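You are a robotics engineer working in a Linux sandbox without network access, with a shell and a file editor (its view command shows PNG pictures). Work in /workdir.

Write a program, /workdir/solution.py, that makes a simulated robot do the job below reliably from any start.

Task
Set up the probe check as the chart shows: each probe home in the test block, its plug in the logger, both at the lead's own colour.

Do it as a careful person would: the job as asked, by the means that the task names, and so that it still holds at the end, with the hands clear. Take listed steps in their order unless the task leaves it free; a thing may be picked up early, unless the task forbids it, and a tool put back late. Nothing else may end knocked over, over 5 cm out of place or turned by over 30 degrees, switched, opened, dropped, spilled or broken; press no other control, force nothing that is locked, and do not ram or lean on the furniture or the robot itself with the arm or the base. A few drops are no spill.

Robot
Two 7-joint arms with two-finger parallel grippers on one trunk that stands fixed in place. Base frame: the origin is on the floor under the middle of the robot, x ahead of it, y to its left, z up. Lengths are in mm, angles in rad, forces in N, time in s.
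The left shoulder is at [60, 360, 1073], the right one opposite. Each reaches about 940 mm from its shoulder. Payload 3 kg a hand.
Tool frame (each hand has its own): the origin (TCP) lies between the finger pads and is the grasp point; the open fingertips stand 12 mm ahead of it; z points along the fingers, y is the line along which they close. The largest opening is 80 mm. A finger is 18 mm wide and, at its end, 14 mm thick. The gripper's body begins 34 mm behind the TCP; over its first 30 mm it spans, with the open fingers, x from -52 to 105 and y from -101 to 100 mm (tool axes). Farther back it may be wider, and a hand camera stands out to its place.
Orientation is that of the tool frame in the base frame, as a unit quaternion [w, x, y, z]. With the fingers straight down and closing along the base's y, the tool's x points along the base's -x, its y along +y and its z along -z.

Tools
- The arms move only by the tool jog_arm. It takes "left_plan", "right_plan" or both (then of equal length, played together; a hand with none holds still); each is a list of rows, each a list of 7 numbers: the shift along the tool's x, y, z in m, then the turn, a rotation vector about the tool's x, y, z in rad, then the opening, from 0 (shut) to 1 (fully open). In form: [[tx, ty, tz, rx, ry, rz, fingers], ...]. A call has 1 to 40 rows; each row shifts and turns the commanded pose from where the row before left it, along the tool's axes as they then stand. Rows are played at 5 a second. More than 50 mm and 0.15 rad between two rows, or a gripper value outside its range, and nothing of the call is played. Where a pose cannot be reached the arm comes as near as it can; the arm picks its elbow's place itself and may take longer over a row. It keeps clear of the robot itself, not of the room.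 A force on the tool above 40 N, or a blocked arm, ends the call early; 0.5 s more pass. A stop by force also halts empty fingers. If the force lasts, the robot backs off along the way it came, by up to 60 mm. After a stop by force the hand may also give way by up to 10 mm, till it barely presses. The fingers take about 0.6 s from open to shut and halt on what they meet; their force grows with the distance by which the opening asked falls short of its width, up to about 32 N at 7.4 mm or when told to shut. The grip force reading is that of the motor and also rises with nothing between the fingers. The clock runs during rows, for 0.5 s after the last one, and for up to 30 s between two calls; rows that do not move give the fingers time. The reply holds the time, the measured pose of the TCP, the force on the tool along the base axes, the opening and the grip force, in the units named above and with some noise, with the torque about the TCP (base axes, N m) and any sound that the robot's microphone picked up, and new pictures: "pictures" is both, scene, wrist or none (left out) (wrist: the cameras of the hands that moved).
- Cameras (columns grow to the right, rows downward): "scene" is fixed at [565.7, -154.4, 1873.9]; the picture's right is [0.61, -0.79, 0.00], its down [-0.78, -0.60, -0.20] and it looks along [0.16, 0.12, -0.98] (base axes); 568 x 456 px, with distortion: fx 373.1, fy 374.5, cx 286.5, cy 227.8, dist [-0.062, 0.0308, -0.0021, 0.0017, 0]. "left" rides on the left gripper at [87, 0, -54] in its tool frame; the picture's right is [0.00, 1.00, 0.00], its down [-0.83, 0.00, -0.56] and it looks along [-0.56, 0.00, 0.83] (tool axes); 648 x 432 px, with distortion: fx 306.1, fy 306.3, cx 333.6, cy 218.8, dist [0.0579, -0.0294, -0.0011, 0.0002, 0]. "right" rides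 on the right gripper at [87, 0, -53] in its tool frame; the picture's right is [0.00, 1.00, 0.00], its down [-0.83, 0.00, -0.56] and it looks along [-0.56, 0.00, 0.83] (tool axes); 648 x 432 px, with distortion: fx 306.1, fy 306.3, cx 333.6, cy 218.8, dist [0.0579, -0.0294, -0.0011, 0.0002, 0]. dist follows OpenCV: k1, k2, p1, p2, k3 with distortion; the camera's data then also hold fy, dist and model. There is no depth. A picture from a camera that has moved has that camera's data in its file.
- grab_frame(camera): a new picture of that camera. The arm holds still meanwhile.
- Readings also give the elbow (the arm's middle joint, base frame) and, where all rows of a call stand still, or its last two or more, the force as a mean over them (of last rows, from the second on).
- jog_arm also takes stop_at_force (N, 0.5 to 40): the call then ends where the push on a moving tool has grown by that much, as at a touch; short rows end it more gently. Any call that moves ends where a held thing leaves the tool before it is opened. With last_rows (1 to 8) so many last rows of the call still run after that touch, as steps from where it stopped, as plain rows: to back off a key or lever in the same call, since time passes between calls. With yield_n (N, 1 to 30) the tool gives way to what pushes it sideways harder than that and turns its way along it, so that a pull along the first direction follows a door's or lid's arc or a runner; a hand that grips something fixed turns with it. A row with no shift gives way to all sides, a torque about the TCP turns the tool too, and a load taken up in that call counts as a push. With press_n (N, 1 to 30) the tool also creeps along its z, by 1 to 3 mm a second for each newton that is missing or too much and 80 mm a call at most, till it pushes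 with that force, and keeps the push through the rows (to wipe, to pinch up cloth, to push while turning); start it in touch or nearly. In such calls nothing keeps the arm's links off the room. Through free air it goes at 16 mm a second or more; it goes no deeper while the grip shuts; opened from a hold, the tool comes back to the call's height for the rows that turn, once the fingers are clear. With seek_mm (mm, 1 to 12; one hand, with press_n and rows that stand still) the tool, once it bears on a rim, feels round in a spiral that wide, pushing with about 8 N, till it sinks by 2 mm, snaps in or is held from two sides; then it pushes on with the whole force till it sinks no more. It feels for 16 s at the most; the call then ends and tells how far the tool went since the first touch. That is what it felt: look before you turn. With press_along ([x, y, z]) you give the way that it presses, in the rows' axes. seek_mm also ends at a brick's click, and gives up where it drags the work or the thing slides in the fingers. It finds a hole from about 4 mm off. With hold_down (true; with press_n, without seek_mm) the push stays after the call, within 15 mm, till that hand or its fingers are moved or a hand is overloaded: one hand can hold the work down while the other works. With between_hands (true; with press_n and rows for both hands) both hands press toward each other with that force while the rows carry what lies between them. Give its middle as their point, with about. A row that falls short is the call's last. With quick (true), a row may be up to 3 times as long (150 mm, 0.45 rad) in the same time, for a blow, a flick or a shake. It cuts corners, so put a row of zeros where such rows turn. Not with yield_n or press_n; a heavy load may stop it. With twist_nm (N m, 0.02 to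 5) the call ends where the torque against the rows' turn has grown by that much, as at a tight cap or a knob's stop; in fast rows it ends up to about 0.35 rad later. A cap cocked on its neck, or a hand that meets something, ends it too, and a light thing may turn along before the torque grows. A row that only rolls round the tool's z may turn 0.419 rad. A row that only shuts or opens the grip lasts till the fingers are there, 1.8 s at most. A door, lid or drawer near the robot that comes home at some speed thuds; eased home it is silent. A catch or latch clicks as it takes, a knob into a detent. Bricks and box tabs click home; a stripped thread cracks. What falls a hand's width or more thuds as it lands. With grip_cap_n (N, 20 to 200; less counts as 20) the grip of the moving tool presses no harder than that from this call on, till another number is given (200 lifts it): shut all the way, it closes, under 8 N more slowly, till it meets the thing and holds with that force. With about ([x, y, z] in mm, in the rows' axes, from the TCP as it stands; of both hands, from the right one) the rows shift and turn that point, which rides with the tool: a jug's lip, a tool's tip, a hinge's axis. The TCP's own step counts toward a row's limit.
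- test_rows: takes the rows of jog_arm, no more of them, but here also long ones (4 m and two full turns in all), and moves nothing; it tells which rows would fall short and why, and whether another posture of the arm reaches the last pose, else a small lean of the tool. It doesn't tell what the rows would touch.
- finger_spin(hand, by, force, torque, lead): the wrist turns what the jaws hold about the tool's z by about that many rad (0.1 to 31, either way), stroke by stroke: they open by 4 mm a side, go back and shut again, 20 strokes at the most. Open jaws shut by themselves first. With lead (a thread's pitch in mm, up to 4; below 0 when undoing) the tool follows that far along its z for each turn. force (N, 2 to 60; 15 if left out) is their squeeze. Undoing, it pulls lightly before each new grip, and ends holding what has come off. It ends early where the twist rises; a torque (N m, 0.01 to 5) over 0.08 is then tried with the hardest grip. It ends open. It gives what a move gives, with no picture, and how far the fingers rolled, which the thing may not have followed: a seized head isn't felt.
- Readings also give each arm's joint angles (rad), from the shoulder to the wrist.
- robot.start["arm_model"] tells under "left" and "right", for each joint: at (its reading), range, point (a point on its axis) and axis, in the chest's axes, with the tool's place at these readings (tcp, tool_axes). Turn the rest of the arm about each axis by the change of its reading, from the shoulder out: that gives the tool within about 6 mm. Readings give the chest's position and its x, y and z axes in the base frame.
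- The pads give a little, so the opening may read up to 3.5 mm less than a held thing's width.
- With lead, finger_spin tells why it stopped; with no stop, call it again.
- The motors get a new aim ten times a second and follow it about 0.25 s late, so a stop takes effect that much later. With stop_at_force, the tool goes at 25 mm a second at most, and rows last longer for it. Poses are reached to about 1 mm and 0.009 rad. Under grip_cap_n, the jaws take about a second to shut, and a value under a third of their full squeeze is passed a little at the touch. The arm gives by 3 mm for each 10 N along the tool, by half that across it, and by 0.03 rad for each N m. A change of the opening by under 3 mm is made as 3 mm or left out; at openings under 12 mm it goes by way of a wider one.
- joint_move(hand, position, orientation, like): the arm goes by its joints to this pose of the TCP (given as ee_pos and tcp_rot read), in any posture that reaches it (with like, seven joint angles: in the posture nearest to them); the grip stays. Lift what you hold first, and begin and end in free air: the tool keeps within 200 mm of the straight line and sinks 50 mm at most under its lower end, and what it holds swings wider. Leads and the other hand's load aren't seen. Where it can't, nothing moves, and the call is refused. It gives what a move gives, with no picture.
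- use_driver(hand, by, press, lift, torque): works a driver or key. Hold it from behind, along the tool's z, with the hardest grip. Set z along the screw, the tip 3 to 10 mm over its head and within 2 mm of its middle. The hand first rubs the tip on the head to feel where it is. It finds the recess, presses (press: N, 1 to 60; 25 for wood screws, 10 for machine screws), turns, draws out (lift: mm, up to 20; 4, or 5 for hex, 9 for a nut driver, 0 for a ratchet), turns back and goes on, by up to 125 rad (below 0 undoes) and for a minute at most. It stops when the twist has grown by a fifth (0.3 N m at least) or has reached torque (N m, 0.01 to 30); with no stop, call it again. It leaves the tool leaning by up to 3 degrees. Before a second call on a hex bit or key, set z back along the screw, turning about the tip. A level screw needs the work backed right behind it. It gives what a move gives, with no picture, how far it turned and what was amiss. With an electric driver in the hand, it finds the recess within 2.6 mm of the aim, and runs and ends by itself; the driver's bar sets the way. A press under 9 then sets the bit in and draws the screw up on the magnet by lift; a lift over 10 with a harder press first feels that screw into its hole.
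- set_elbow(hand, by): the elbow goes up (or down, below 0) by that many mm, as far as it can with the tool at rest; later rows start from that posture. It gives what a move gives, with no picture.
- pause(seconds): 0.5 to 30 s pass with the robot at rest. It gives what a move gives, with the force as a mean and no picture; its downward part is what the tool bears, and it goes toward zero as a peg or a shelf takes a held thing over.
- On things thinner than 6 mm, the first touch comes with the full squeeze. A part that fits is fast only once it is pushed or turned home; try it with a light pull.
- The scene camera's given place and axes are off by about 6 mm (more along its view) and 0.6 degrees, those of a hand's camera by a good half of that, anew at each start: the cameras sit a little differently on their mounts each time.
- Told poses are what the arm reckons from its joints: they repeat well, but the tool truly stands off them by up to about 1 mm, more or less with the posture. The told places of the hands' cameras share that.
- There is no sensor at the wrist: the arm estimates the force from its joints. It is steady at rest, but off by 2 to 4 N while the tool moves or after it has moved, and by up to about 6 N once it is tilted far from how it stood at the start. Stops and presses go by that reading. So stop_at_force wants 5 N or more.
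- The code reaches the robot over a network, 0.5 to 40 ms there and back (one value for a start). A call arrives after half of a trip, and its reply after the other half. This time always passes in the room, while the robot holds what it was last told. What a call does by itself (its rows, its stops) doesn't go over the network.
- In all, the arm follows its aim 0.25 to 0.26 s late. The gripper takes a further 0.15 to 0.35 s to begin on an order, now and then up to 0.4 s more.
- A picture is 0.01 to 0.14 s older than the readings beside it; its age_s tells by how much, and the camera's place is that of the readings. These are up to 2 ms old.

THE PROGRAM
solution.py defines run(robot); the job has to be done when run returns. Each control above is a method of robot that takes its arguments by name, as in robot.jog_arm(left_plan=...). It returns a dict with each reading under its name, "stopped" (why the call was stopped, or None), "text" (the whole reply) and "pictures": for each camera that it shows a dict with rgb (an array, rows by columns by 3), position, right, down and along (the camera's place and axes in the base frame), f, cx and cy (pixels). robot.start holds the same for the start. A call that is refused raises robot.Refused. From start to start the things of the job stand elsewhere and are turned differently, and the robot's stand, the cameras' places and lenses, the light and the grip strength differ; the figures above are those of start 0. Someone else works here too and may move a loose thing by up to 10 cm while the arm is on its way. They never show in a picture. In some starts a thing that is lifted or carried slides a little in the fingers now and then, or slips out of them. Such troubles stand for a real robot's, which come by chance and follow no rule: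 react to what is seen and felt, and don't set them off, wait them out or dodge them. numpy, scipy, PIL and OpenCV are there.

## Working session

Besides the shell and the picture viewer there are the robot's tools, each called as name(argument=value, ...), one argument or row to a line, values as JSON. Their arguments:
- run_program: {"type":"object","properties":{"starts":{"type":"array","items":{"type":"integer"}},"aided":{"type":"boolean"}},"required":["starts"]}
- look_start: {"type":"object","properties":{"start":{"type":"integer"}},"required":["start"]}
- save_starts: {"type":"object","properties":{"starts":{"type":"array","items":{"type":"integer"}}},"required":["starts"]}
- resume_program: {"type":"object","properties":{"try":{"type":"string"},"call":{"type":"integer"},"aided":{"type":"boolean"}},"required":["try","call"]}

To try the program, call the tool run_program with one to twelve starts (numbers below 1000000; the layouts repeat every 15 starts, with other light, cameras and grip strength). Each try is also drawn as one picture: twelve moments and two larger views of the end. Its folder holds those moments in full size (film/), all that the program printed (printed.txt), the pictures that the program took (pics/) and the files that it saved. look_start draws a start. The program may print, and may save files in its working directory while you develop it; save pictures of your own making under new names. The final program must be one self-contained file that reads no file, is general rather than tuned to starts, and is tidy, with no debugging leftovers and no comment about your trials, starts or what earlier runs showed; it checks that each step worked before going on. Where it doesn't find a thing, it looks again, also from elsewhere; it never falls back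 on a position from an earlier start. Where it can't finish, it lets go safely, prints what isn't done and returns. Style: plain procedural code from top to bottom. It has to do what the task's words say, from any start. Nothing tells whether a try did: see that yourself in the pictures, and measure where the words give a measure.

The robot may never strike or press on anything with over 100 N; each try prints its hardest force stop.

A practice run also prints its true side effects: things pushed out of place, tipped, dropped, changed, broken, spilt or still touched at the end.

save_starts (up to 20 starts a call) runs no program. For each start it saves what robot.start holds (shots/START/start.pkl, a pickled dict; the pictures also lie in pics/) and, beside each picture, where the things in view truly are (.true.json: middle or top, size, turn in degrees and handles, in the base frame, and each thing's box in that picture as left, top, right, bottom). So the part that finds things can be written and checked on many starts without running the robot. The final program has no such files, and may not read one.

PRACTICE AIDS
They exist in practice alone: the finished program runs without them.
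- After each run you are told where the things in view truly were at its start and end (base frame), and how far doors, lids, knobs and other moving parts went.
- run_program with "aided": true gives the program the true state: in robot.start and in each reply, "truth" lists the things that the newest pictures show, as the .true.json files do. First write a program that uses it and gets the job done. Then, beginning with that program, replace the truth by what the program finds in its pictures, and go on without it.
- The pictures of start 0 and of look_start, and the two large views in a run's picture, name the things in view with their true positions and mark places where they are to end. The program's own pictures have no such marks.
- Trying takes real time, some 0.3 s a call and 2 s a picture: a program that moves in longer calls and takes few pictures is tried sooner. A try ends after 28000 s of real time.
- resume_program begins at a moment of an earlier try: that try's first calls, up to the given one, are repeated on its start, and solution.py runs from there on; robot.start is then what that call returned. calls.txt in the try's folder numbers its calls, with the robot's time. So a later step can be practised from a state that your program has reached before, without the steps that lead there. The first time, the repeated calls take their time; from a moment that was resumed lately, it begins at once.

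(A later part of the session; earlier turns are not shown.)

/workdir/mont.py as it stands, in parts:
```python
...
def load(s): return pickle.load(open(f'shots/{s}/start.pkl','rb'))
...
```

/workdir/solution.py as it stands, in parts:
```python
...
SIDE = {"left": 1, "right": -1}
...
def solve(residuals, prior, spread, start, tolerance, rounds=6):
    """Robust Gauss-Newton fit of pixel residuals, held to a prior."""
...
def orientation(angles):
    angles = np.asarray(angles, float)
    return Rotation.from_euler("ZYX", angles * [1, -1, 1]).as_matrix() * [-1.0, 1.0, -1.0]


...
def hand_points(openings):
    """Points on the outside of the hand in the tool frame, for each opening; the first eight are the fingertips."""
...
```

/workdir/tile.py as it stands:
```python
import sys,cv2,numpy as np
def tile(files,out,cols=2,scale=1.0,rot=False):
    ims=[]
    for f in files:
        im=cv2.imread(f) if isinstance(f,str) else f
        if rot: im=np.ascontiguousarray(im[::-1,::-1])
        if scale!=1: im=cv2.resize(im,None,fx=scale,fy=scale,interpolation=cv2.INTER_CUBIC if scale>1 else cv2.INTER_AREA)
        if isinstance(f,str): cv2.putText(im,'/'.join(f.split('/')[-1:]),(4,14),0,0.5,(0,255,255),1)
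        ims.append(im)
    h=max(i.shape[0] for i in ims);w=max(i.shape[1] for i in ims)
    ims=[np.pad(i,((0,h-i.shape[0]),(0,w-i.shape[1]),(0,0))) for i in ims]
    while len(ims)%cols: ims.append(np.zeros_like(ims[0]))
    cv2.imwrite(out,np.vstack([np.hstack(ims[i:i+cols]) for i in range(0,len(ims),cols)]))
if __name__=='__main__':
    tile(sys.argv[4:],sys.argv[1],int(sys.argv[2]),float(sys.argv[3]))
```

```bash
cd /workdir && cat dev/p4_seat.py dev/debug.py build.sh dev/notes.sh dev/view.py
```

```text
# ---------------------------------------------------------------- laying a lead out

def free_spot(colour, hand=None):
    """A clear place for the plug on its socket's side of the table, within the cord's reach, and within the hand's."""
    side, row, seat = SIDE[seating_hand("probe", colour)], world["rows"]["probe"], seated_pose("probe", colour)
    taken = world["clutter"].astype(np.float32)
    thick = cv2.morphologyEx(taken, cv2.MORPH_OPEN, np.ones((4, 4), np.uint8))
    cost = 30 * cv2.GaussianBlur(taken + 2 * thick, (0, 0), 12)
    x, out, away = PLAN[..., 0], side * (PLAN[..., 1] - row[1]), np.linalg.norm(PLAN - seat[:3] + [30, 0, 0], axis=2)
    cost += 4 * ramp(out, 250, 170) + 8 * ramp(away, 230, 310) + 2 * ramp(away, 190, 120) + np.abs(x - row[0] + 20) / 150
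    cost += 4 * ramp(x, row[0], row[0] + 80) * ramp(out, 270, 200) + 100 * ((out < 0) | (away > 310) | (x < 545))
    if hand:
        cost += 100 * (spare_reach(hand, PLAN + 12 * UP, np.array([0.0, 12 * DEG, 0.0])) < 20)
    spot = PLAN[np.unravel_index(cost.argmin(), cost.shape)]
    note("spot", spot, cost.min().round(1))  #DEBUG
    return np.r_[spot[:2], TABLE + ENDS["plug"]["radius"], 30 * DEG * side, 0.0]


def hanging(hand, point, height):
    """A pose of the hand from which the lead hangs down over this point."""
    yaw = bearing(hand, np.asarray(point))
    return np.r_[point[:2] + 40 * direction(yaw)[:2], TABLE + height], np.array([yaw, 55 * DEG, 0.0])


def lay_out(hand, colour):
    """Hoists the lead by its probe and lays it down again with the plug on the side to which the loop is to fall."""
    position, angles = tool_pose(hand)
    plug, spot = world["ends"].get(("plug", colour), position), free_spot(colour)
    start, along = np.array([min(plug[0], 790), plug[1]]), direction(spot[3])
    front = seated_pose("probe", colour)[:3] - [90, 0, 0]
    legs = [(20, [([*position[:2], TABLE + 130], angles), ([min(position[0], 760), position[1], TABLE + 220], angles)]),
            (20, [hanging(hand, start, 400), hanging(hand, start, 520)]),
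            (16, [hanging(hand, spot[:3] + 20 * along, 520)]),
            (12, [hanging(hand, spot[:3] + 20 * along, 410), hanging(hand, spot[:3] - 70 * along, 330)]),
            (18, [([*front[:2], TABLE + 150], (0, 12 * DEG, 0))])]
    for step, path in legs:
        move(hand, *path, step=step, rest=2)
        if not holds(hand):
            return False
        if FILM: film(hand)  #DEBUG
    world["ends"]["plug", colour] = spot
    return True


def let_go(hand, room=5.5):
    position, angles = tool_pose(hand)
    move(hand, opening=max(world["reading"][hand + "_opening"] + room, 17), rest=3)
    move(hand, (position - 50 * orientation(angles)[:, 2], angles), step=15)


def put_down(hand, kind, colour, held):
    """Lays the held end where the hand that is to seat it can take it well."""
    pose = seated_pose(kind, colour)
    pose = np.r_[pose[:3] - 55 * direction(pose[3]), pose[3], 0.0] if kind == "probe" else free_spot(colour, hand)
    turned = np.pi * (held[1][0] > 0)
    for turn in np.array([0, 30, -30, 60, -60, 90, -90]) * DEG:
        angles = np.array([wrist_yaw(hand, pose[:3], pose[3] + turn + turned), 12 * DEG, 0.0])
        position = np.r_[(pose[:3] - orientation(angles) @ held[0])[:2], TABLE + 15.5]
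        if spare_reach(hand, position, angles) > 5:
            break
    move(hand, *route(hand, position + 30 * UP, angles, TABLE + 130), step=20)
    move(hand, (position, angles), step=5, rest=1, stop_at_force=8)
    let_go(hand, 10.0)
    world["ends"][kind, colour] = np.r_[pose[:2], TABLE + ENDS[kind]["radius"], pose[3] + turn, 0.0]


# ---------------------------------------------------------------- pushing an end home

def steady(hand, kind, colour):
    """Presses down on the block or the logger with shut fingers, as near to the socket as the other hand allows."""
    side, row = SIDE[hand], world["rows"][kind]
    axes = row_axes(row)
    along = np.clip((socket_place(kind, colour) - row[:3]) @ axes[1] + 145 * side, -124, 124)
    angles = np.array([row[3] - side * np.pi / 2, 28 * DEG, side * 32 * DEG])
    tips = hand_points([0.0])[0, :8] @ orientation(angles).T
    position = row[:3] + [26, along, UNITS[kind]["top"]] @ axes - tips[tips[:, 2].argmin()]
    note("steady", position, clearance((position + 10 * UP)[None], angles[None], [0.0]), spare_reach(hand, position, angles))  #DEBUG
    world["parked"][hand] = False
    move(hand, *route(hand, position + 60 * UP + 25 * side * axes[1], angles), (position + 15 * UP, angles), opening=0, step=30, rest=1)
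    move(hand, (position - 6 * UP, angles), step=3, stop_at_force=7)
    down = (-UP @ orientation(angles)).tolist()
    reading = move(hand, rest=6, press_n=26, press_along=down, hold_down=True)
    return reading[hand + "_wrist_force"][2] > 12


def stand_back(hand):
    position, angles = tool_pose(hand)
    move(hand, (position + 25 * UP, angles), (position + [-20, 40 * SIDE[hand], 80], angles), step=15)


def before_socket(hand, kind, colour, held, depth, rise=0.0):
    """The hand's pose that puts the tip of the held end this deep into its socket."""
    seat, roll = seated_pose(kind, colour), seating_roll(hand, kind, colour, held) or 0.0
    return holding_pose(held, seat[:3] + (depth - ENDS[kind]["pin"]) * direction(seat[3]) + rise * UP, seat[3], roll)


def tip_offset(hand, kind, colour, held):
    """Where the held end's tip is from the mouth of its socket: in, to the left, up."""
    pose = held_pose(hand, held)
    tip = pose[:3] + (ENDS[kind]["half"] + ENDS[kind]["pin"]) * direction(pose[3], pose[4])
    return row_axes(world["rows"][kind]) @ (tip - socket_place(kind, colour))


def sight(hand, kind, held, *path, **options):
    """Moves the held end and sees anew where the sockets are and how it is held. Returns the hold, or None."""
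    view = look(hand, *path, **options)
    fit = fit_row(view, kind)
    note("row", fit and (fit[0] - world["rows"][kind], len(fit[1][0])))  #DEBUG
    if fit:
        world["rows"][kind] = fit[0]
    return check_hold(hand, kind, held, view)


def push(hand, kind, colour, held):
    """Pushes the aligned end into its socket. Returns whether it snapped home."""
    pin, ahead = ENDS[kind]["pin"], direction(world["rows"][kind][3])

    def advance(distance, step, force):
        position, angles = tool_pose(hand)
        return move(hand, (position + distance * ahead, angles), step=step, rest=2, stop_at_force=force)

    reading = advance(5.0 - tip_offset(hand, kind, colour, held)[0], 2, 10)
    if tip_offset(hand, kind, colour, held)[0] < 2.5:
        return False
    reading = advance(pin + 2.0 - tip_offset(hand, kind, colour, held)[0], 3, 26)
    for _ in range(6):
        if "snap" in reading["text"] or -np.dot(reading[hand + "_wrist_force"], ahead) > 29:
            break
        reading = advance(1.4, 2, 26)
    note("pushed", tip_offset(hand, kind, colour, held))  #DEBUG
    return "snap" in reading["text"]


def seat(hand, kind, colour, held):
    """Brings the held end to its socket and pushes it home. Returns whether it snapped in, and the last hold."""
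    other, side = "right" if hand == "left" else "left", SIDE[hand]
    high = before_socket(hand, kind, colour, held, -30, 65)
    lane = socket_place("probe", colour) + [-100, 50 * side * (kind == "plug"), 0]
    path = route(hand, [*lane[:2], high[0][2] + 15], high[1], high[0][2] + 15) if kind == "plug" else route(hand, *high, TABLE + 110)
    held = sight(hand, kind, held, *path, high, step=20) or held
    tag("high")  #DEBUG
    if not holds(hand) or seating_roll(hand, kind, colour, held) is None:
        return False, held
    steady(other, kind, colour)
    snapped, path = False, [before_socket(hand, kind, colour, held, -22, 25), before_socket(hand, kind, colour, held, -20)]
    for attempt in range(3):
        for _ in range(4):
            held = sight(hand, kind, held, *path, before_socket(hand, kind, colour, held, -5), step=8) or held
            tag("near")  #DEBUG
            path, offset = [], tip_offset(hand, kind, colour, held)
            note("offset", offset)  #DEBUG
            if not holds(hand) or np.linalg.norm(offset[1:]) < 0.6:
                break
        if not holds(hand) or seating_roll(hand, kind, colour, held) is None:
            break
        snapped = push(hand, kind, colour, held)
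        look(hand)  #DEBUG
        tag("home" if snapped else "stuck")  #DEBUG
        if snapped:
            let_go(hand)
            break
        move(hand, before_socket(hand, kind, colour, held, -10), step=4)
    stand_back(other)
    return snapped, held


# ---------------------------------------------------------------- the job

def connect(kind, colour):
    """Finds an end, takes it and seats it, trying again where a step fails. Returns whether it is home."""
    laid, fresh = kind == "plug", kind == "probe"
    for _ in range(6):
        pose = world["ends"].get((kind, colour)) if fresh else None
        pose = search_end(kind, colour) if pose is None else pose
        grasp, fresh = pose is not None and take(kind, colour, pose), False
        if not grasp:
            continue
        hand, held = grasp
        if not laid and held[1][0] < 0:
            laid = lay_out(hand, colour)
        if holds(hand) and seating_roll(hand, kind, colour, held) is not None:
            snapped, held = seat(hand, kind, colour, held)
            if snapped:
                return True
        if holds(hand):
            use(hand)
            put_down(hand, kind, colour, held)
            fresh = True
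    return False


def run(robot):
    world.update(robot=robot, reading=robot.start, grip={hand: 1.0 for hand in SIDE}, parked={hand: False for hand in SIDE},
                 fix={hand: np.zeros(6) for hand in SIDE}, table={}, home=set(), ends={}, wall=np.full(750, 1100.0),
                 clutter=np.ones(PLAN.shape[:2]))
    if not resumed():  #DEBUG
        locate_units()
        for hand in SIDE:
            calibrate(hand)
        for hand in SIDE:
            survey(hand)
    for index in (0, 7, 6, 1, 2, 5, 3, 4)[:LIMIT]:
        colour = world["order"]["probe"][index]
        for kind in ENDS:
            if (kind, colour) in world["home"]:
                continue
            world["job"] = (kind, colour)  #DEBUG
            note("=====", kind, colour)  #DEBUG
            if kind == "probe":
                survey(seating_hand(kind, colour), colour)
            if not connect(kind, colour):
                print("not seated", kind, colour)
                break
            world["home"].add((kind, colour))
    hand = "right"  #DEBUG
    use(hand)  #DEBUG
    look(hand, *route(hand, world["rows"]["probe"][:3] + [-30, 0, 200], (0, -10 * DEG, 0)), opening=80)  #DEBUG
    tag("after")  #DEBUG
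    for hand in SIDE:
        park(hand)
    print(len(world["home"]), "home")
import pickle, os
np.set_printoptions(precision=2, suppress=True, linewidth=250)
LOG = []
OUT = []
STATE = {}
LIMIT = 4
FILM = True
RESUME = None
def resumed():
    if RESUME:
        state = pickle.loads(pickle.load(open(RESUME[0] + "/state.pkl", "rb"))[RESUME[1]])
        world.update(state)
    return bool(RESUME)
def note(*words):
    OUT.append(f"[{world.get('calls', 0)}] " + " ".join(str(w) for w in words))
    if words[0] == "=====":
        STATE[world["calls"]] = pickle.dumps({k: v for k, v in world.items() if k not in ("robot", "reading", "views")})
def trace(hand, reading, path):
    world["calls"] = world.get("calls", 0) + 1
    extra = " | ".join(l for l in reading["text"].split("\n") if not l.startswith(("left_", "right_", "chest", "t:", "left joints", "right joints")))
    p, a = tool_pose(hand)
    err = np.round(p - path[-1][0], 1) if len(path) else ""
    other = "left" if hand == "right" else "right"
    hold = f"H{reading[other + '_wrist_force']}" if np.linalg.norm(reading[other + "_wrist_force"]) > 8 else ""
    note("   ", hand[0], reading["t"], p.round(1), (a / DEG).round(1), "err", err, "F", reading[hand + "_wrist_force"], hold, "o", reading[hand + "_opening"], extra[:260])
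def keep(hand, reading):
    LOG.append(dict(call=world["calls"], hand=hand, pic=reading["pictures"][hand], truth=reading.get("truth"), pose=tool_pose(hand), opening=reading[hand + "_opening"],
                    fix=world["fix"][hand], table=world["table"].get(hand), rows=dict(world.get("rows", {})), order=world.get("order"), job=world.get("job"), held=world.get("held"), home=set(world.get("home", ()))))
def film(hand):
    reading = world["robot"].grab_frame(camera="scene")
    world["calls"] += 1
    LOG.append(dict(call=world["calls"], hand=hand, pic=reading["pictures"]["scene"], truth=reading.get("truth"), job=world.get("job"), tag="film"))
    note("film", [(t["name"], t["centre"]) for t in reading.get("truth", []) if t["name"].startswith(world["job"][1] + " p")])
def tag(name):
    LOG[-1]["tag"] = name
def finish():
    pickle.dump(LOG, open("log.pkl", "wb"))
    pickle.dump(STATE, open("state.pkl", "wb"))
    open("notes.txt", "w").write("\n".join(OUT))
_run = run
def run(robot):
    try:
        _run(robot)
    finally:
        finish()
#!/bin/bash
# build.sh [final]
cd /workdir
if [ "$1" = final ]; then cat dev/p[0-9]_*.py | grep -v '#DEBUG$' > solution.py; else cat dev/p[0-9]_*.py dev/debug.py > solution.py; fi
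python -m py_compile solution.py
#!/bin/bash
# notes.sh run from to [width]
awk -F'[][]' -v a=$2 -v b=$3 '$2>=a && $2<=b' $1/notes.txt | grep -v "plan .* 10[0-9][0-9]\.[0-9] shift" | sed -E 's/stops so far: [0-9]+, the hardest at [0-9]+ N( \| )?//; s/the force on the tool changed by as much as was asked.*/TOUCH/; s/ +/ /g; s/\[ /[/g; s/ \]/]/g; s/array//' | cut -c1-${4:-210}
import sys,pickle,cv2,numpy as np
sys.path.insert(0,'/workdir')
from tile import tile
# view.py run cols scale filter...   filter: tag[:kind[:colour]] or call number
L=pickle.load(open(sys.argv[1]+'/log.pkl','rb'))
ims=[]
for l in L:
    job=l['job'] or ('','')
    ok=False
    for f in sys.argv[4:]:
        if f.isdigit(): ok|=l['call']==int(f)
        else:
            p=(f.split(':')+['',''])[:3]
            ok|=(l.get('tag') in p[0].split(',')) and (not p[1] or job[0]==p[1]) and (not p[2] or job[1] in p[2].split(','))
    if ok:
        im=np.ascontiguousarray(np.asarray(l['pic']['rgb'])[:,:,::-1]).copy()
        cv2.putText(im,f"{l['call']} {l.get('tag')} {job[0]} {job[1]} {l['hand']}",(4,20),0,0.7,(0,255,255),2)
        ims.append(im)
print(len(ims))
tile(ims,'/workdir/pics/a.png',int(sys.argv[2]),float(sys.argv[3]))
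```

```bash
cd /workdir && ls runs && ls runs/012_start8 && python dev/view.py runs/012_start8 5 0.6 film
```

```text
002_start0
003_start0
003_start3
004_start0
005_start0
006_start0
007_start0
008_start0
009_start0
009_start1
009_start2
009_start3
009_start4
009_start5
009_start6
009_start7
010_start10
010_start11
010_start12
010_start13
010_start14
010_start8
010_start9
011_start1
011_start8
012_start8
calls.txt
film
film.png
log.pkl
notes.txt
pics
printed.txt
solution.py
state.pkl
20
```

View /workdir/pics/a.png

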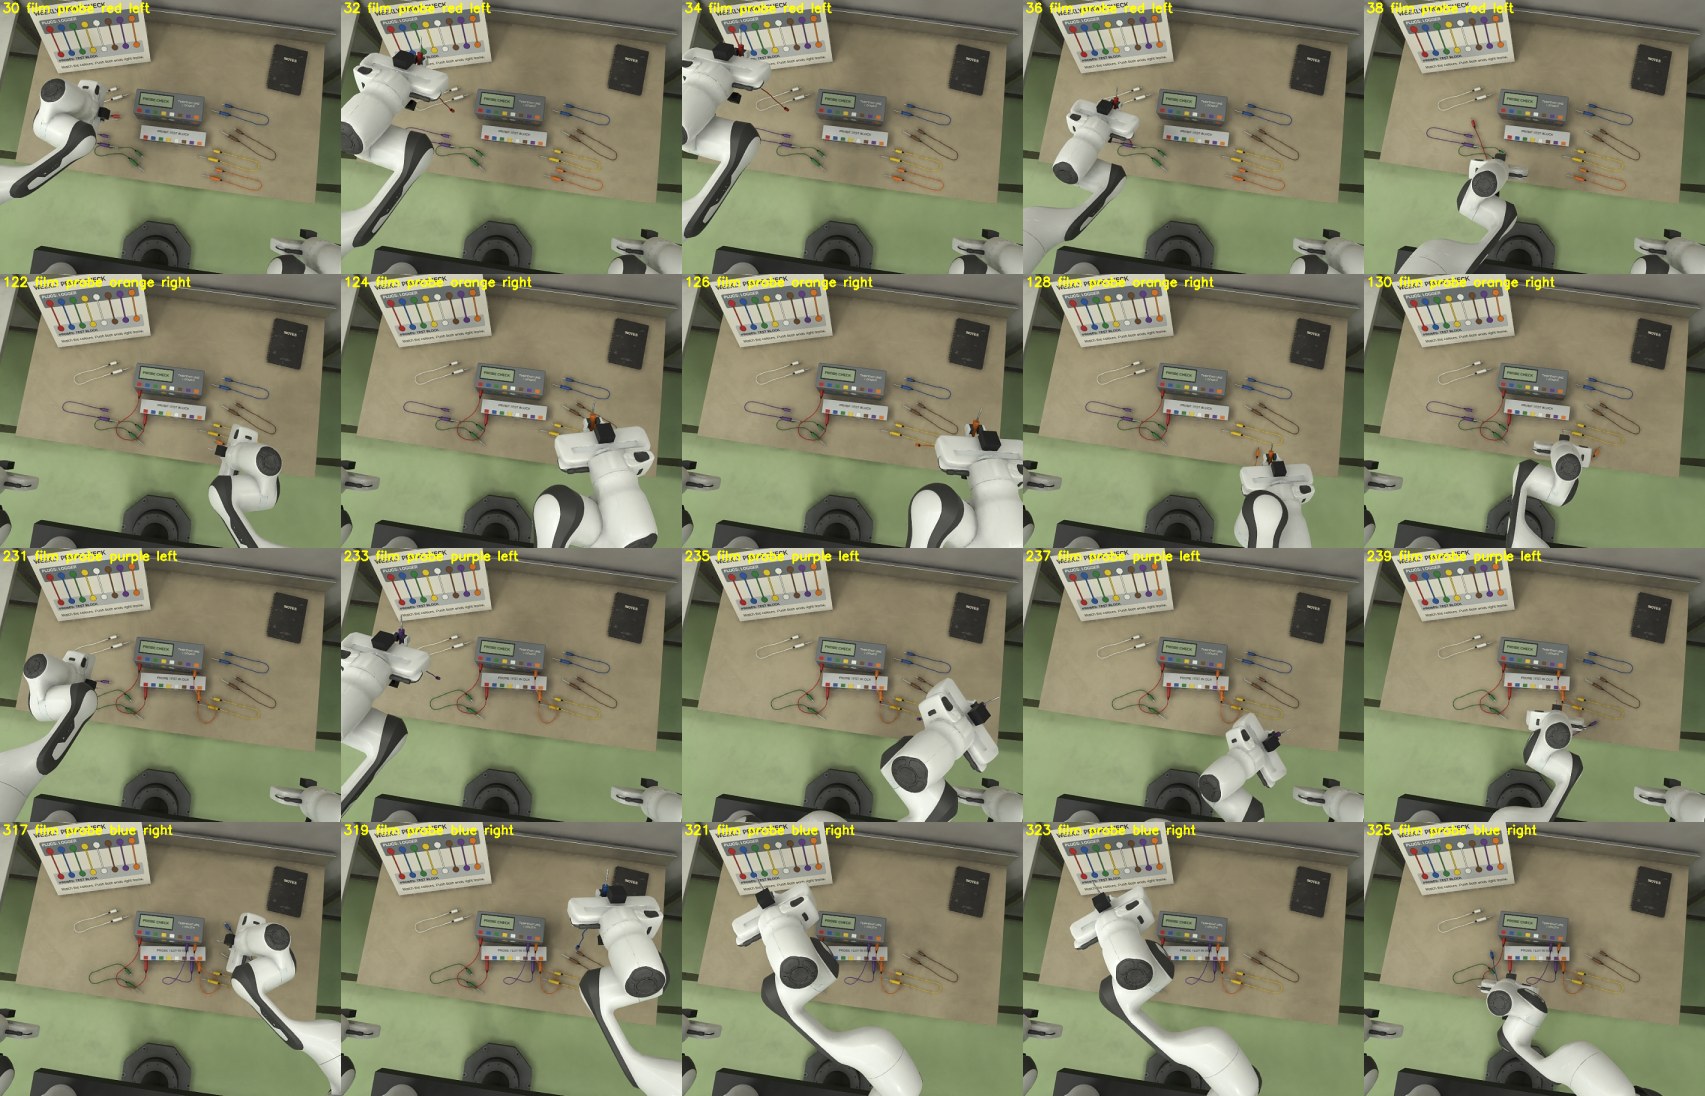

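```bash
cd /workdir && python dev/view.py runs/012_start8 3 0.9 search,after && cp pics/a.png pics/b.png && python dev/view.py runs/012_start8 3 0.9 home:plug survey
```

```text
5
12
```

View /workdir/pics/b.png

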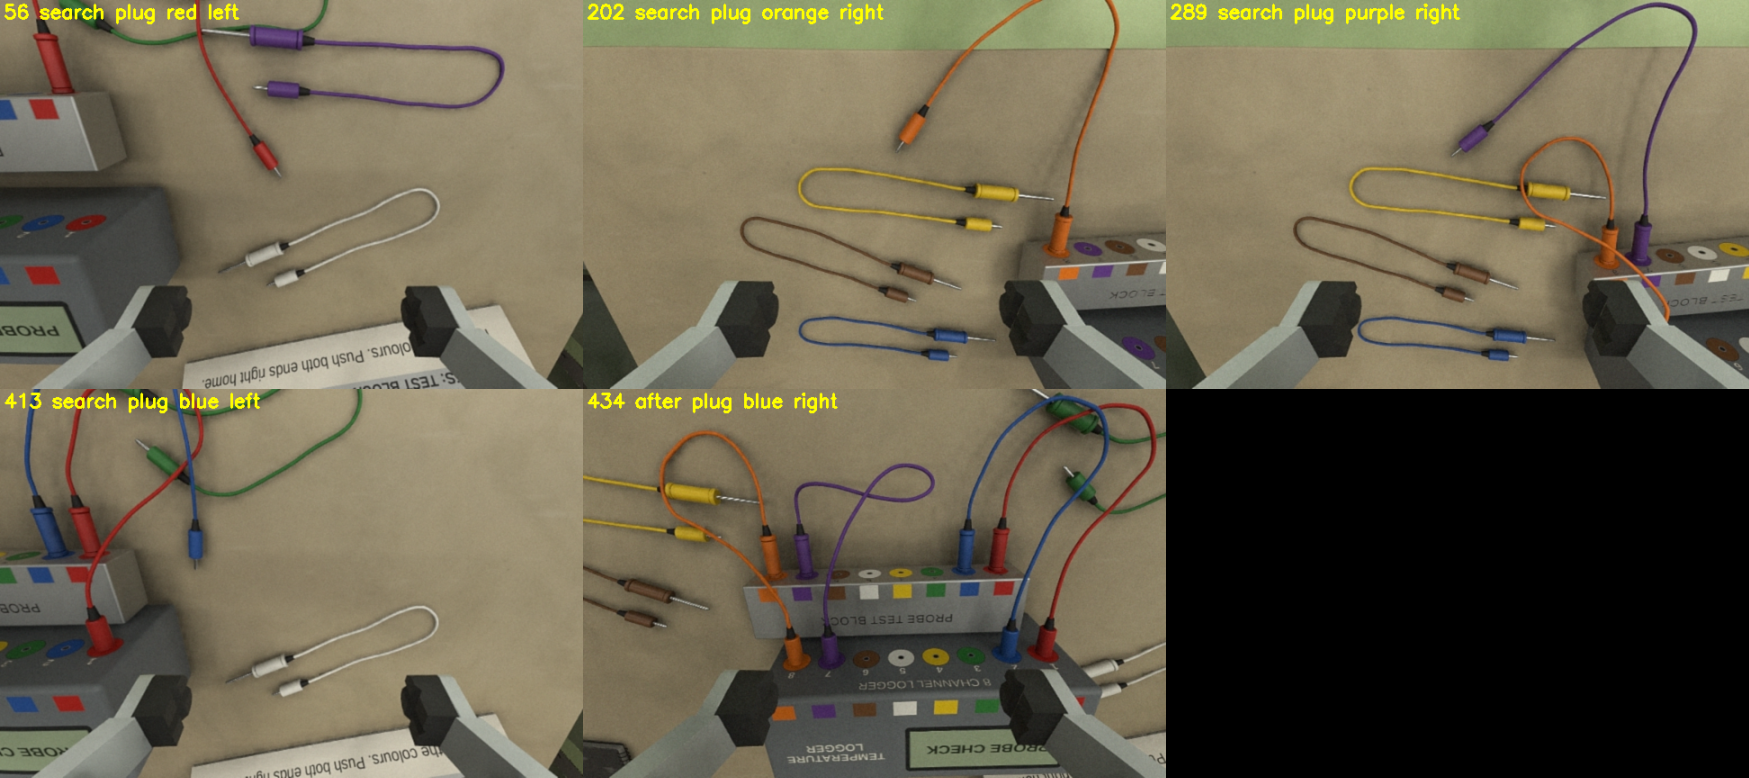

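```bash
cd /workdir && dev/notes.sh runs/012_start8 131 146 420; echo ...; dev/notes.sh runs/012_start8 385 391 420; cat reach.py | head -70; ls runs/012_start8/film
```

```text
[131] r 354.4 [593.4 -131.6 836.1] [1. 11.9 0.] err [0.2 -0.2 -0.1] F [-0.5, -0.5, -0.4] o 12.5 
[131] row (([-0.8 , -2.55, -1.28, -0.01]), 247)
[131] hold [2.83 0.68 7.79] yaw 0.23 pitch 11.07 share 0.85
[131] steady [710.24 14.69 805.13] [8.75] 159.0395546601194
[132] l 361.1 [710.4 15.6 821.1] [-88.8 28.1 31.7] err [0.2 0.9 1.] F [-0.3, 1.0, 0.1] o 0.0 
[133] l 363.1 [710.3 15.4 805.5] [-88.8 28.1 31.7] err [0.1 0.7 6.4] F [1.3, 1.1, 2.4] o 0.0 stopped in row 7 (left hand): TOUCH
[134] l 364.9 [710.2 15.5 805.2] [-89.2 28.4 32.2] err F [-5.8, 4.0, 26.3] o 0.0 
[135] r 368.1 [604.5 -133. 769.3] [0.9 11. -0.2] err [-12.6 -0.1 -0.] F [1.8, -0.3, -1.6] o 12.5 the right forearm leant on something, up to 25 N | stops so far: 1 | stopped in row 12 (left hand): the arm was blocked (hand on something outside); the commanded pose is now the measured one
[136] r 369.2 [604.3 -133.3 769.4] [0.9 11. -0.2] err F [-0.9, -0.7, -1.5] o 12.5 stops so far: 1
[136] row (([-0.34, 0.29, -0.37, -0.]), 83)
[136] hold [2.54 -0.01 8.53] yaw 0.06 pitch 11.78 share 0.89
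[136] offset [-17.06 -1.2 -1.]
[137] r 371.4 [604.4 -133.3 769.3] [0.9 10.9 -0.2] err [-11.8 -1.4 -0.3] F [-0.8, -0.7, -1.4] o 12.5 stops so far: 2 | stopped in row 1 (left hand): the arm was blocked (hand on something outside); the commanded pose is now the measured one
[138] r 372.5 [604.4 -133.3 769.3] [0.9 10.9 -0.2] err F [-0.8, -0.6, -1.5] o 12.5 stops so far: 2
[138] row (([0.19, 0.08, -0.11, 0.]), 84)
[138] hold [2.55 -0.03 8.4] yaw 0.02 pitch 11.75 share 0.86
[138] offset [-17.55 -1.28 -0.95]
[139] r 374.4 [604.4 -133.3 769.3] [0.9 10.9 -0.2] err [-12.4 -1.3 -0.1] F [-0.6, -0.6, -1.5] o 12.5 stops so far: 3 | stopped in row 1 (left hand): the arm was blocked (hand on something outside); the commanded pose is now the measured one
[140] r 375.5 [604.4 -133.4 769.3] [0.9 10.9 -0.2] err F [-0.7, -0.7, -1.4] o 12.5 stops so far: 3
[140] row (([-0.17, -0.04, -0.1 , 0.]), 83)
[140] hold [2.69 0.05 8.45] yaw -0.03 pitch 11.74 share 0.8
[140] offset [-17.52 -1.32 -0.92]
[141] r 377.3 [604.4 -133.3 769.3] [0.9 10.9 -0.2] err [-12.4 -1.1 -0.] F [-0.8, -0.6, -1.4] o 12.5 stops so far: 4 | stopped in row 1 (left hand): the arm was blocked (hand on something outside); the commanded pose is now the measured one
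[142] r 378.4 [604.4 -133.3 769.3] [0.9 10.9 -0.2] err F [-0.8, -0.7, -1.3] o 12.5 stops so far: 4
[142] row None
[142] hold [2.59 -0.05 8.37] yaw -0.08 pitch 11.79 share 0.78
[142] offset [-17.44 -1.38 -0.87]
[143] r 382.9 [606.1 -132.9 769.2] [0.9 11. -0.2] err [-20.7 -0.1 -0.1] F [-0.2, -0.4, -2.0] o 12.5 stops so far: 5 | stopped in row 3 (left hand): the arm was blocked (hand on something outside); the commanded pose is now the measured one
[144] r 384.0 [606.1 -133. 769.2] [0.9 10.9 -0.2] err F [-0.3, -0.3, -1.9] o 12.5 stops so far: 5
[145] r 385.0 [606.5 -132.9 769.] [0.9 10.9 -0.2] err [-5.2 -0.7 -0.2] F [0.2, -0.3, -0.8] o 12.5 stops so far: 6 | stopped in row 2 (left hand): the arm was blocked (arm near the other arm); the commanded pose is now the measured one
[146] r 385.6 [606.6 -132.7 769.] [0.9 10.9 -0.2] err [-10.1 -0.6 -0.2] F [0.0, -0.1, -0.8] o 12.5 stops so far: 7 | stopped in row 1 (right hand): the arm was blocked (arm near the other arm); the commanded pose is now the measured one
...
[385] l 994.0 [606.7 54. 834.5] [4.4 11.9 -0.1] err [0. -0.5 0.8] F [0.3, -1.7, -0.7] o 12.5 stops so far: 12
[385] row (([4.61, 1.41, 0.28, -0.03]), 251)
[385] hold [-2.62 1.39 7.95] yaw -0.21 pitch 10.98 share 0.88
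[385] steady [744.34 -80.58 806.13] [-2.65] 154.9031039511384
[386] r 999.9 [743.4 -82.8 827.4] [92.2 28.5 -32.2] err [-0.9 -2.2 6.3] F [-5.8, -10.8, 11.0] o 0.0 stops so far: 12
[387] r 1001.0 [743.5 -84.1 827.6] [92.4 28.8 -32.5] err [-0.8 -3.5 27.5] F [-3.2, -1.7, 2.8] o 0.0 stops so far: 12 | stopped in row 3 (right hand): TOUCH
[388] r 1003.0 [749.8 -83.4 820.] [92.9 28.5 -35.] err F [-0.9, 0.6, 0.0] o 0.0 stopped in row 6 (right hand): the force on the tool passed its limit at 40 N (the readings are from after the stop); the commanded pose is now the measured one
[389] l 1006.6 [638.6 61.6 769.8] [2.7 11.2 -0.] err [0.3 1.9 0.4] F [0.8, -0.7, 0.6] o 12.5 
[389] row (([0.34, -0.13, 0.11, -0.]), 105)
[389] hold [-2.47 0.9 7.63] yaw -0.22 pitch 11.29 share 0.88
[389] offset [-5.42 2.01 0.53]
[390] l 1008.8 [639.1 60.3 769.6] [1.7 11. -0.1] err [0.1 0.1 0.4] F [0.0, 1.8, -0.7] o 12.5 
[390] row (([-0.06, 0.31, 0.09, -0.]), 100)
[390] hold [-2.06 1.24 7.59] yaw -0.14 pitch 11.53 share 0.85
[390] offset [-5.68 -0.26 -0.32]
[391] l 1011.8 [649.9 60.5 769.9] [1.8 11.1 0.1] err [0.1 -0.1 0.3] F [0.4, 0.6, 0.9] o 12.5 
import json,numpy as np
from base import ori
def slack(p,R,sy):
    S=np.array([60,360*sy,1073.]);z=R[:,2]
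    v=p-207*z-S; a=v@z; b=np.linalg.norm(v-a*z)-88
    return 719.4-np.hypot(a,b)
for s in range(15):
    T={t['name']:t for t in json.load(open(f'shots/{s}/pics/000_scene.true.json'))['things']}
    for c in ['left','right']: T.update({t['name']:t for t in json.load(open(f'shots/{s}/pics/000_{c}.true.json'))['things']})
    for n,sy in [('white',1),('blue',-1)]:
        t=T[n+' probe'];m=np.array(t['centre']);cs=np.array(T[n+' lead']['corners'])
        b=cs[np.argmin(np.linalg.norm(cs-m,axis=1))];u=(m-b)*[1,1,0];u/=np.linalg.norm(u);hd=np.degrees(np.arctan2(u[1],u[0]))
        c=m-15*u+[0,0,8]
        o=[]
        for d,pi,ro in [(0,0,0),(0,10,0),(0,20,0),(0,20,5),(0,20,10),(20,20,10),(40,20,0),(40,20,10)]:
            o.append(max(slack(c,ori(hd+sy*d,pi,r),sy) for r in(ro,-ro)))
        print(s,n,c.round(),round(hd),np.round(o),T[n+' plug']['centre'])
00_0s.png
01_60s.png
02_108s.png
03_179s.png
04_277s.png
05_352s.png
06_547s.png
07_619s.png
08_700s.png
09_841s.png
10_905s.png
11_1112s.png
```

```bash
cd /workdir && python -c "
import pickle
s=pickle.load(open('shots/8/start.pkl','rb'))
print(s.keys())
import json
print(json.dumps(s['arm_model'])[:3000])
print(s['text'][:1500])
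"; sed -n 130,140p runs/012_start8/calls.txt | cut -c1-300
```

```text
dict_keys(['stopped', 'text', 't', 'left_ee_pos', 'left_tcp_rot', 'left_wrist_force', 'left_ft_torque', 'left_opening', 'left_grip_force', 'left_joint angles', 'left_elbow', 'right_ee_pos', 'right_tcp_rot', 'right_wrist_force', 'right_ft_torque', 'right_opening', 'right_grip_force', 'right_joint angles', 'right_elbow', 'chest position', 'chest axes', 'pictures', 'arm_model'])
{"left": {"at": [0.14434, -0.18518, 0.10681, 2.24275, 0.02234, 1.08333, 0.23928], "range": [[-2.86234, 2.86234], [-1.72788, 1.72788], [-2.86234, 2.86234], [0.10472, 3.03687], [-2.86234, 2.86234], [-0.57596, 3.12414], [-3.64774, 2.07694]], "point": [[60.0, 360.0, 0.0], [60.0, 360.0, 0.0], [2.4, 368.4, 310.6], [80.9, 348.1, 325.7], [447.6, 256.9, 218.7], [447.6, 256.9, 218.7], [533.1, 236.1, 111.7]], "axis": [[0.0, 0.0, -1.0], [0.1438, 0.9896, 0.0], [0.1823, -0.0265, -0.9829], [0.2467, 0.9689, 0.0196], [-0.8584, 0.209, 0.4685], [0.2366, 0.9716, -0.0001], [0.0001, 0.0, 1.0]], "slides": [false, false, false, false, false, false, false], "tcp": [533.1, 236.0, 11.7], "tool_axes": [[-1.0, -0.0005, 0.0001], [-0.0005, 1.0, 0.0], [-0.0001, 0.0, -1.0]]}, "right": {"at": [0.10699, -0.44436, 0.12217, 2.36108, 0.05603, 1.22051, 0.1953], "range": [[-2.86234, 2.86234], [-1.72788, 1.72788], [-2.86234, 2.86234], [0.10472, 3.03687], [-2.86234, 2.86234], [-0.57596, 3.12414], [-3.64774, 2.07694]], "point": [[60.0, -360.0, 0.0], [60.0, -360.0, 0.0], [-75.1, -374.5, 285.3], [-2.6, -356.6, 320.5], [377.9, -275.5, 266.9], [377.9, -275.5, 266.9], [464.4, -258.1, 160.1]], "axis": [[0.0, 0.0, 1.0], [-0.1068, 0.9943, 0.0], [-0.4275, -0.0459, 0.9029], [-0.2154, 0.9751, -0.0524], [0.9216, 0.1852, -0.3412], [-0.1969, 0.9804, 0.0002], [0.0021, 0.0007, -1.0]], "slides":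 [false, false, false, false, false, false, false], "tcp": [464.6, -258.0, 60.1], "tool_axes": [[-1.0, -0.003, -0.0021], [-0.003, 1.0, 0.0007], [0.0021, 0.0007, -1.0]]}}
t: 0.0
left_ee_pos: [533.3, 236.1, 1084.6]
left_tcp_rot: [0.0, 0.0, 1.0, 0.0]
left_wrist_force: [0.0, 0.0, 0.0]
left_ft_torque: [0.0, 0.0, 0.0]
left_opening: 80.0
left_grip_force: 0.0
left_joint angles: [0.145, -0.185, 0.106, 2.243, 0.023, 1.084, 0.239]
left_elbow: [81.0, 348.0, 1399.2]
right_ee_pos: [464.7, -258.0, 1133.2]
right_tcp_rot: [0.001, -0.002, 1.0, 0.0]
right_wrist_force: [0.0, 0.0, 0.0]
right_ft_torque: [0.0, 0.0, 0.0]
right_opening: 80.0
right_grip_force: 0.0
right_joint angles: [0.106, -0.445, 0.122, 2.361, 0.056, 1.22, 0.195]
right_elbow: [-3.0, -357.1, 1393.9]
chest position: [-0.1, 0.1, 1073.0]
chest axes: [[1.0, 0.0, 0.0], [0.0, 1.0, 0.0], [0.0, 0.0, 1.0]]
130 352.2 s grab_frame
131 354.4 s jog_arm
132 361.1 s jog_arm
133 363.1 s jog_arm
134 364.9 s jog_arm
135 368.1 s jog_arm
136 369.2 s jog_arm
137 371.4 s jog_arm
138 372.5 s jog_arm
139 374.4 s jog_arm
140 375.5 s jog_arm
```

```bash
cd /workdir && dev/notes.sh runs/012_start8 39 56 200; python dev/units.py 2>/dev/null | head -20; cat dev/units.py; python - <<'E'
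from PIL import Image
im=Image.open('/workdir/runs/012_start8/film/09_841s.png'); print(im.size)
E
```

```text
[39] l 109.8 [588.6 94.6 833.9] [1.2 11.8 0.3] err [0.4 0.6 0.2] F [0.4, 1.7, -0.3] o 12.5 
[39] row (([1.01, -0.71, 0.76, -0.]), 274)
[39] hold [1.92 1.12 6.95] yaw -0.18 pitch 11.0 share 0.89
[39] steady [713.14 -49.85 805.87] [8.93] 171.24299356432778
[40] r 115.9 [710.3 -48.8 818.5] [90.8 28. -31.7] err [-2.8 1.1 -2.4] F [-2.3, -1.8, -0.9] o 0.0 
[41] r 117.8 [711.7 -50.5 805.8] [90.7 28. -31.7] err [-1.4 -0.6 5.9] F [-1.7, -1.6, 0.0] o 0.0 stopped in row 7 (right hand): TOUCH
[42] r 119.5 [711.7 -50.6 805.5] [91. 28.3 -32.2] err F [-4.8, -6.7, 25.8] o 0.0 
[43] l 123.0 [614.6 92.8 769.5] [0.8 10.8 -0.2] err [-0.1 -0.1 0.5] F [0.3, -0.2, 0.0] H[-4.9, -6.6, 25.7] o 12.5 
[43] row (([-0.71, 0.5 , 0.37, 0.01]), 107)
[43] hold [1.97 1.37 7.09] yaw -0.06 pitch 11.29 share 0.82
[43] offset [-3.74 -0.49 -0.6]
[44] l 125.2 [613.7 92.7 769.5] [1.1 11.4 0.3] err [0.4 -0. -0.1] F [1.3, 1.0, 0.4] H[-4.8, -6.6, 25.8] o 12.5 
[44] row (([-0.34, -0.11, 0.17, 0.]), 108)
[44] hold [1.49 1.04 7.17] yaw 0.08 pitch 11.07 share 0.78
[44] offset [-3.25 -0.16 0.1]
[45] l 129.4 [621.6 93.2 770.1] [1.1 11.4 0.3] err [-0.3 0.3 0.6] F [0.2, 1.2, 1.3] H[-4.8, -6.4, 25.9] o 12.5 
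[46] l 132.9 [654. 93.7 768.7] [1. 10.9 0.4] err [-4. -0.4 -1.4] F [-11.3, 1.7, 2.6] H[-4.2, -6.2, 25.4] o 12.5 
[47] l 134.0 [655.8 93.6 768.7] [1. 10.9 0.4] err [0.4 -0.1 0.] F [-9.8, 1.5, 1.7] H[-4.1, -6.2, 25.3] o 12.5 
[48] l 135.2 [656.9 93.7 768.7] [1. 10.9 0.4] err [-0.3 0.1 0.] F [-10.5, 1.0, 2.9] H[-4.1, -6.3, 25.3] o 12.5 
[49] l 136.3 [658. 93.6 768.6] [1. 10.9 0.4] err [-0.3 -0.1 -0.1] F [-11.1, -0.7, 4.3] H[-4.0, -6.2, 25.3] o 12.5 
[50] l 137.4 [660.3 93.7 768.4] [1. 11. 0.4] err [0.9 0.1 -0.2] F [-12.6, 2.0, 3.2] H[-4.1, -6.0, 25.3] o 12.5 heard: snap
[50] pushed [43.32 -0.46 -1.37]
[51] l 138.5 [660.3 93.7 768.4] [1. 11. 0.4] err F [-12.5, 2.0, 3.0] H[-4.0, -5.9, 25.4] o 12.5 
[52] l 141.0 [660.5 94.1 768.2] [0.9 11.1 0.5] err F [-0.6, 2.6, -0.6] H[-4.5, -6.3, 25.8] o 18.6 
[53] l 142.3 [652.5 93.8 817.9] [1.5 11.2 -0.] err [1.8 0.6 0.4] F [1.1, -1.3, -0.5] H[-4.5, -6.0, 25.5] o 18.6 
[54] r 144.2 [692.9 -89. 870.7] [90.9 27.9 -32.] err [1.1 1.4 -14.8] F [0.6, 0.6, 0.3] o 0.0 
[54] ===== plug red
[55] r 147.9 [389.8 -450.5 1030.7] [0.1 0.3 0.2] err [-0.2 -0.5 0.7] F [-0.9, -0.2, 0.2] o 0.0 
[56] l 151.0 [739.6 286. 940.1] [-0. -9.9 -0.1] err [-0.4 0. 0.1] F [-0.4, 0.8, -0.9] o 80.0 
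[56] plan left 1.9 shift -2.5 slant -15 [17. 12. 0.] open 28 depth 8.4 room 8 spare 150 True
import sys,pickle,numpy as np
np.set_printoptions(precision=1,suppress=True)
L=pickle.load(open(sys.argv[1]+'/log.pkl','rb'))
for l in L:
    if l.get('tag') in('near',):
        k=l['job'][0]; r=l['rows'][k]
        print(l['call'],l['job'],r[:3],round(r[3]*57.3,2), [(t['name'][:-6],t['centre'][0]) for t in l['truth'] if t['name'].endswith(k) and abs(t['centre'][2]-r[2])<2])
(640, 400)
```

View /workdir/runs/012_start8/film.png

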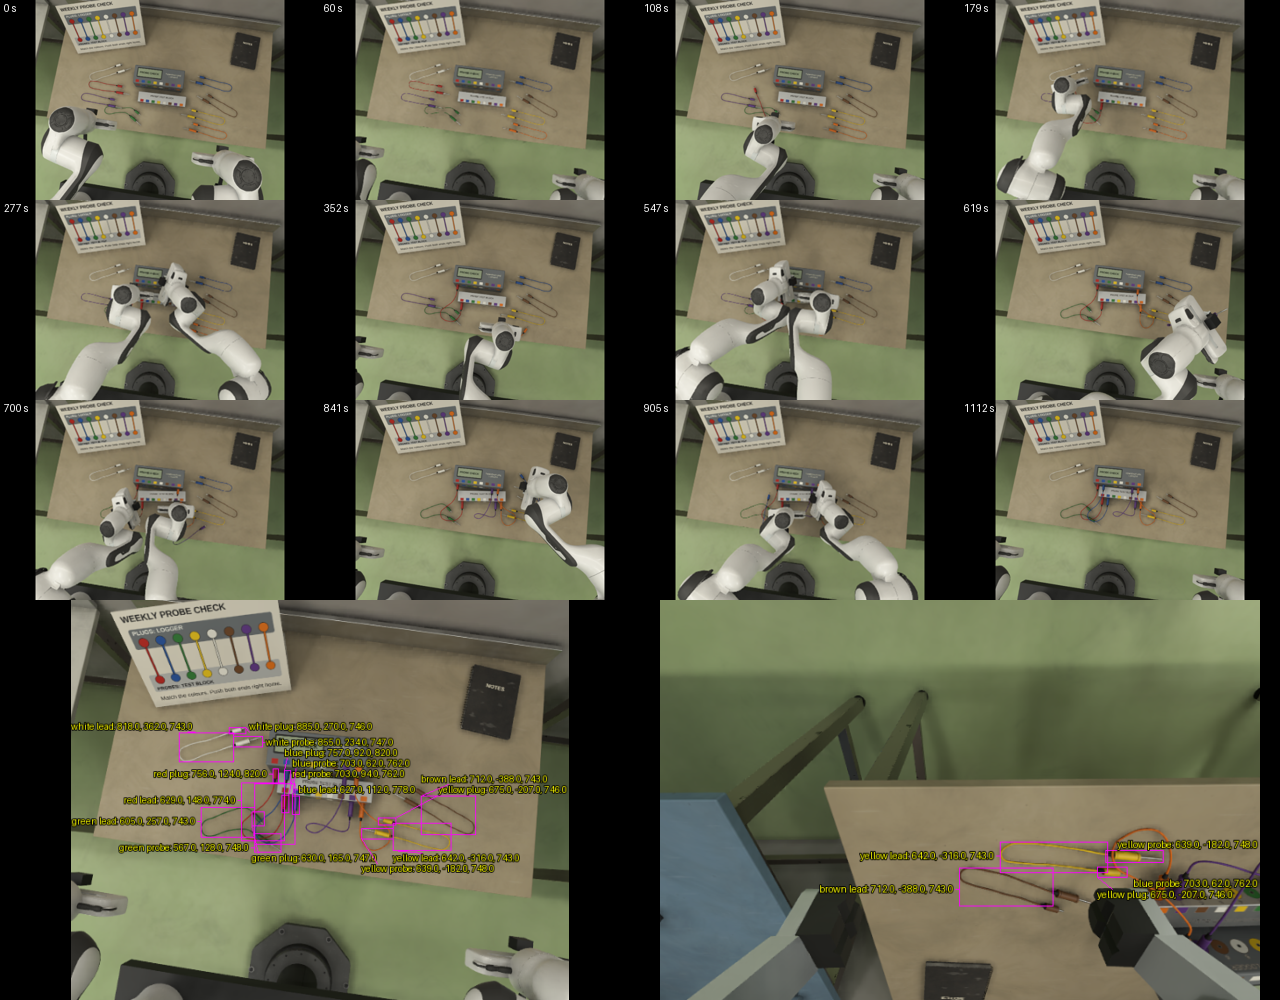

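```bash
cd /workdir && cat > dev/arm.py <<'E'
import sys,pickle,numpy as np
sys.path.insert(0,'/workdir')
from scipy.spatial.transform import Rotation as R
from scipy.spatial import cKDTree
import solution as S
D=np.pi/180
st=pickle.load(open('/workdir/shots/8/start.pkl','rb'))
M=st['arm_model']
def fk(hand,q):
    m=M[hand]; T=np.eye(4); Ts=[]
    for i in range(7):
        a=np.array(m['axis'][i]);a/=np.linalg.norm(a);p=np.array(m['point'][i])+[0,0,1073]
        A=np.eye(4);A[:3,:3]=R.from_rotvec(a*(q[i]-m['at'][i])).as_matrix();A[:3,3]=p-A[:3,:3]@p
        T=T@A;Ts.append(T)
    return Ts,T[:3,:3]@(np.array(m['tcp'])+[0,0,1073])+T[:3,3],T[:3,:3]@np.array(m['tool_axes']).T
def ik(hand,p,ang,q3=0.1):
    m=M[hand];q=np.array(m['at'],float);q[2]=q3;Rg=S.orientation(ang);q[6]+=S.SIDE[hand]*ang[0]
    for it in range(40):
        Ts,pp,RR=fk(hand,q)
        e=np.r_[p-pp,300*R.from_matrix(Rg@RR.T).as_rotvec()]
        if np.linalg.norm(e)<0.1:break
        J=[]
        for i in range(7):
            a=Ts[i][:3,:3]@np.array(m['axis'][i]);o=Ts[i][:3,:3]@(np.array(m['point'][i])+[0,0,1073])+Ts[i][:3,3]
            J.append(np.r_[np.cross(a,pp-o),300*a])
        J=np.array(J).T;J[:,2]=0
        dq=J.T@np.linalg.solve(J@J.T+100*np.eye(6),e);q+=dq*min(1,0.4/np.abs(dq).max())
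    return q,np.linalg.norm(e)
def spheres(hand,q):
    m=M[hand];Ts,p,RR=fk(hand,q)
    P=lambda i:np.array(m['point'][i])+[0,0,1073]
    ax=lambda i:np.array(m['axis'][i])
    out=[]
    def add(T,pts,r):
        for x in pts: out.append(np.r_[T[:3,:3]@x+T[:3,3],r])
    w=P(4);z5=ax(4)*np.sign(ax(4)@(w-P(3)));y=ax(5)*np.sign(-S.SIDE[hand]*ax(5)[1])
    add(Ts[4],[w+y*82+ z5*0,w+y*70],50)
    add(Ts[4],[w+y*(92-25*t)-z5*(40+150*t) for t in np.linspace(0,1,6)],32)
    add(Ts[4],[w-z5*z for z in (220,260,300)],58)
    add(Ts[5],[w+y*s for s in(-10,20)],50)
    up=np.array([0,0,1.]);j7=P(6);j7=np.array([j7[0],j7[1],w[2]]) ; 
    add(Ts[5],[j7+up*s for s in(-55,-20,10,40)],48)
    add(Ts[6],[j7+up*s for s in(-90,)],46)
    return np.array(out),p,RR
def hand_pts(p,RR,op):
    pts=[(x,y,z) for x in np.linspace(-31,31,4) for y in np.linspace(-90,90,13) for z in (-46,-62,-78,-94,-110)]
    pts+=[(x,y,-35) for x in (-19,0,19) for y in np.linspace(-88,88,13)]
    pts+=[(x,y,z) for x in (-18,0,18) for y in (-101,101) for z in (-45,-60,-75,-90,-110)]
    pts+=[(x,y,z) for y in (-24,0,24) for x,z in ((-52,-45),(-52,-81),(60,-45),(87,-43),(107,-68),(85,-95),(60,-95))]
    pts=np.r_[S.hand_points([op])[0][:24],pts]
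    return p+pts@RR.T
def gap(A,B):
    d=np.linalg.norm(A[:,None,:3]-B[None,:,:3],axis=2)-A[:,None,3]-B[None,:,3]
    return d.min()
def body(hand,p,ang,op,q3=0.1):
    q,e=ik(hand,np.array(p,float),np.array(ang),q3);s,pp,RR=spheres(hand,q)
    h=hand_pts(pp,RR,op)
    return s,np.c_[h,np.zeros(len(h))],q,e
if __name__=='__main__':
    np.set_printoptions(precision=2,suppress=True)
    for name,a,b in (('orange contact',('right',[604.5,-133,769.3],np.array([.9,11,0])*D),('left',[710.2,15.5,805.2],np.array([-89.2,28.4,32.2])*D)),
      ('red ok',('left',[660,93.7,768.4],np.array([.9,11,0])*D),('right',[711.7,-50.6,805.5],np.array([91,28.3,-32.2])*D))):
        for q3 in(-0.2,0.1,0.4):
            A=body(*a,12.5,q3);B=body(*b,0,q3)
            print(name,q3,gap(A[0],B[0]).round(),gap(A[1],B[1]).round(),gap(A[0],B[1]).round(),gap(A[1],B[0]).round(),A[2],B[2],A[3],B[3])
E
python dev/arm.py; grep -n "joint angles\|_elbow" runs/012_start8/printed.txt | head -3
```

```text
orange contact -0.2 43.0 15.0 92.0 58.0 [ 0.63  0.63 -0.2   2.15  0.16  0.2   0.31] [ 0.75  0.88 -0.2   1.57  1.89  0.13 -2.58] 0.003817994524973467 0.009441963601185653
orange contact 0.1 114.0 15.0 92.0 60.0 [ 0.25  0.62  0.1   2.13 -0.51  0.24  0.8 ] [ 0.32  0.89  0.1   1.81 -0.4  -0.28 -0.63] 0.001225796950454494 0.02467250235855049
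orange contact 0.4 46.0 15.0 92.0 47.0 [-0.06  0.68  0.4   2.08 -0.92  0.36  1.07] [ 0.2   0.91  0.4   1.8   0.44 -0.28 -1.54] 0.0031113140009652383 0.02187478226301255
red ok -0.2 22.0 13.0 73.0 46.0 [ 0.63  0.75 -0.2   1.89  0.13  0.34  0.39] [ 0.7   0.84 -0.2   1.64  1.92  0.19 -2.69] 0.010401960221114987 0.047473813728569965
red ok 0.1 50.0 13.0 73.0 46.0 [ 0.31  0.74  0.1   1.87 -0.4   0.37  0.75] [ 0.45  0.83  0.1   1.6   1.9   0.04 -2.83] 0.0032271351596415386 0.020621247840726897
red ok 0.4 82.0 13.0 73.0 46.0 [ 0.02  0.81  0.4   1.84 -0.8   0.48  1.  ] [ 0.08  0.89  0.4   1.89  0.1  -0.28 -1.31] 0.0031609984639144446 0.010302478462083453
```

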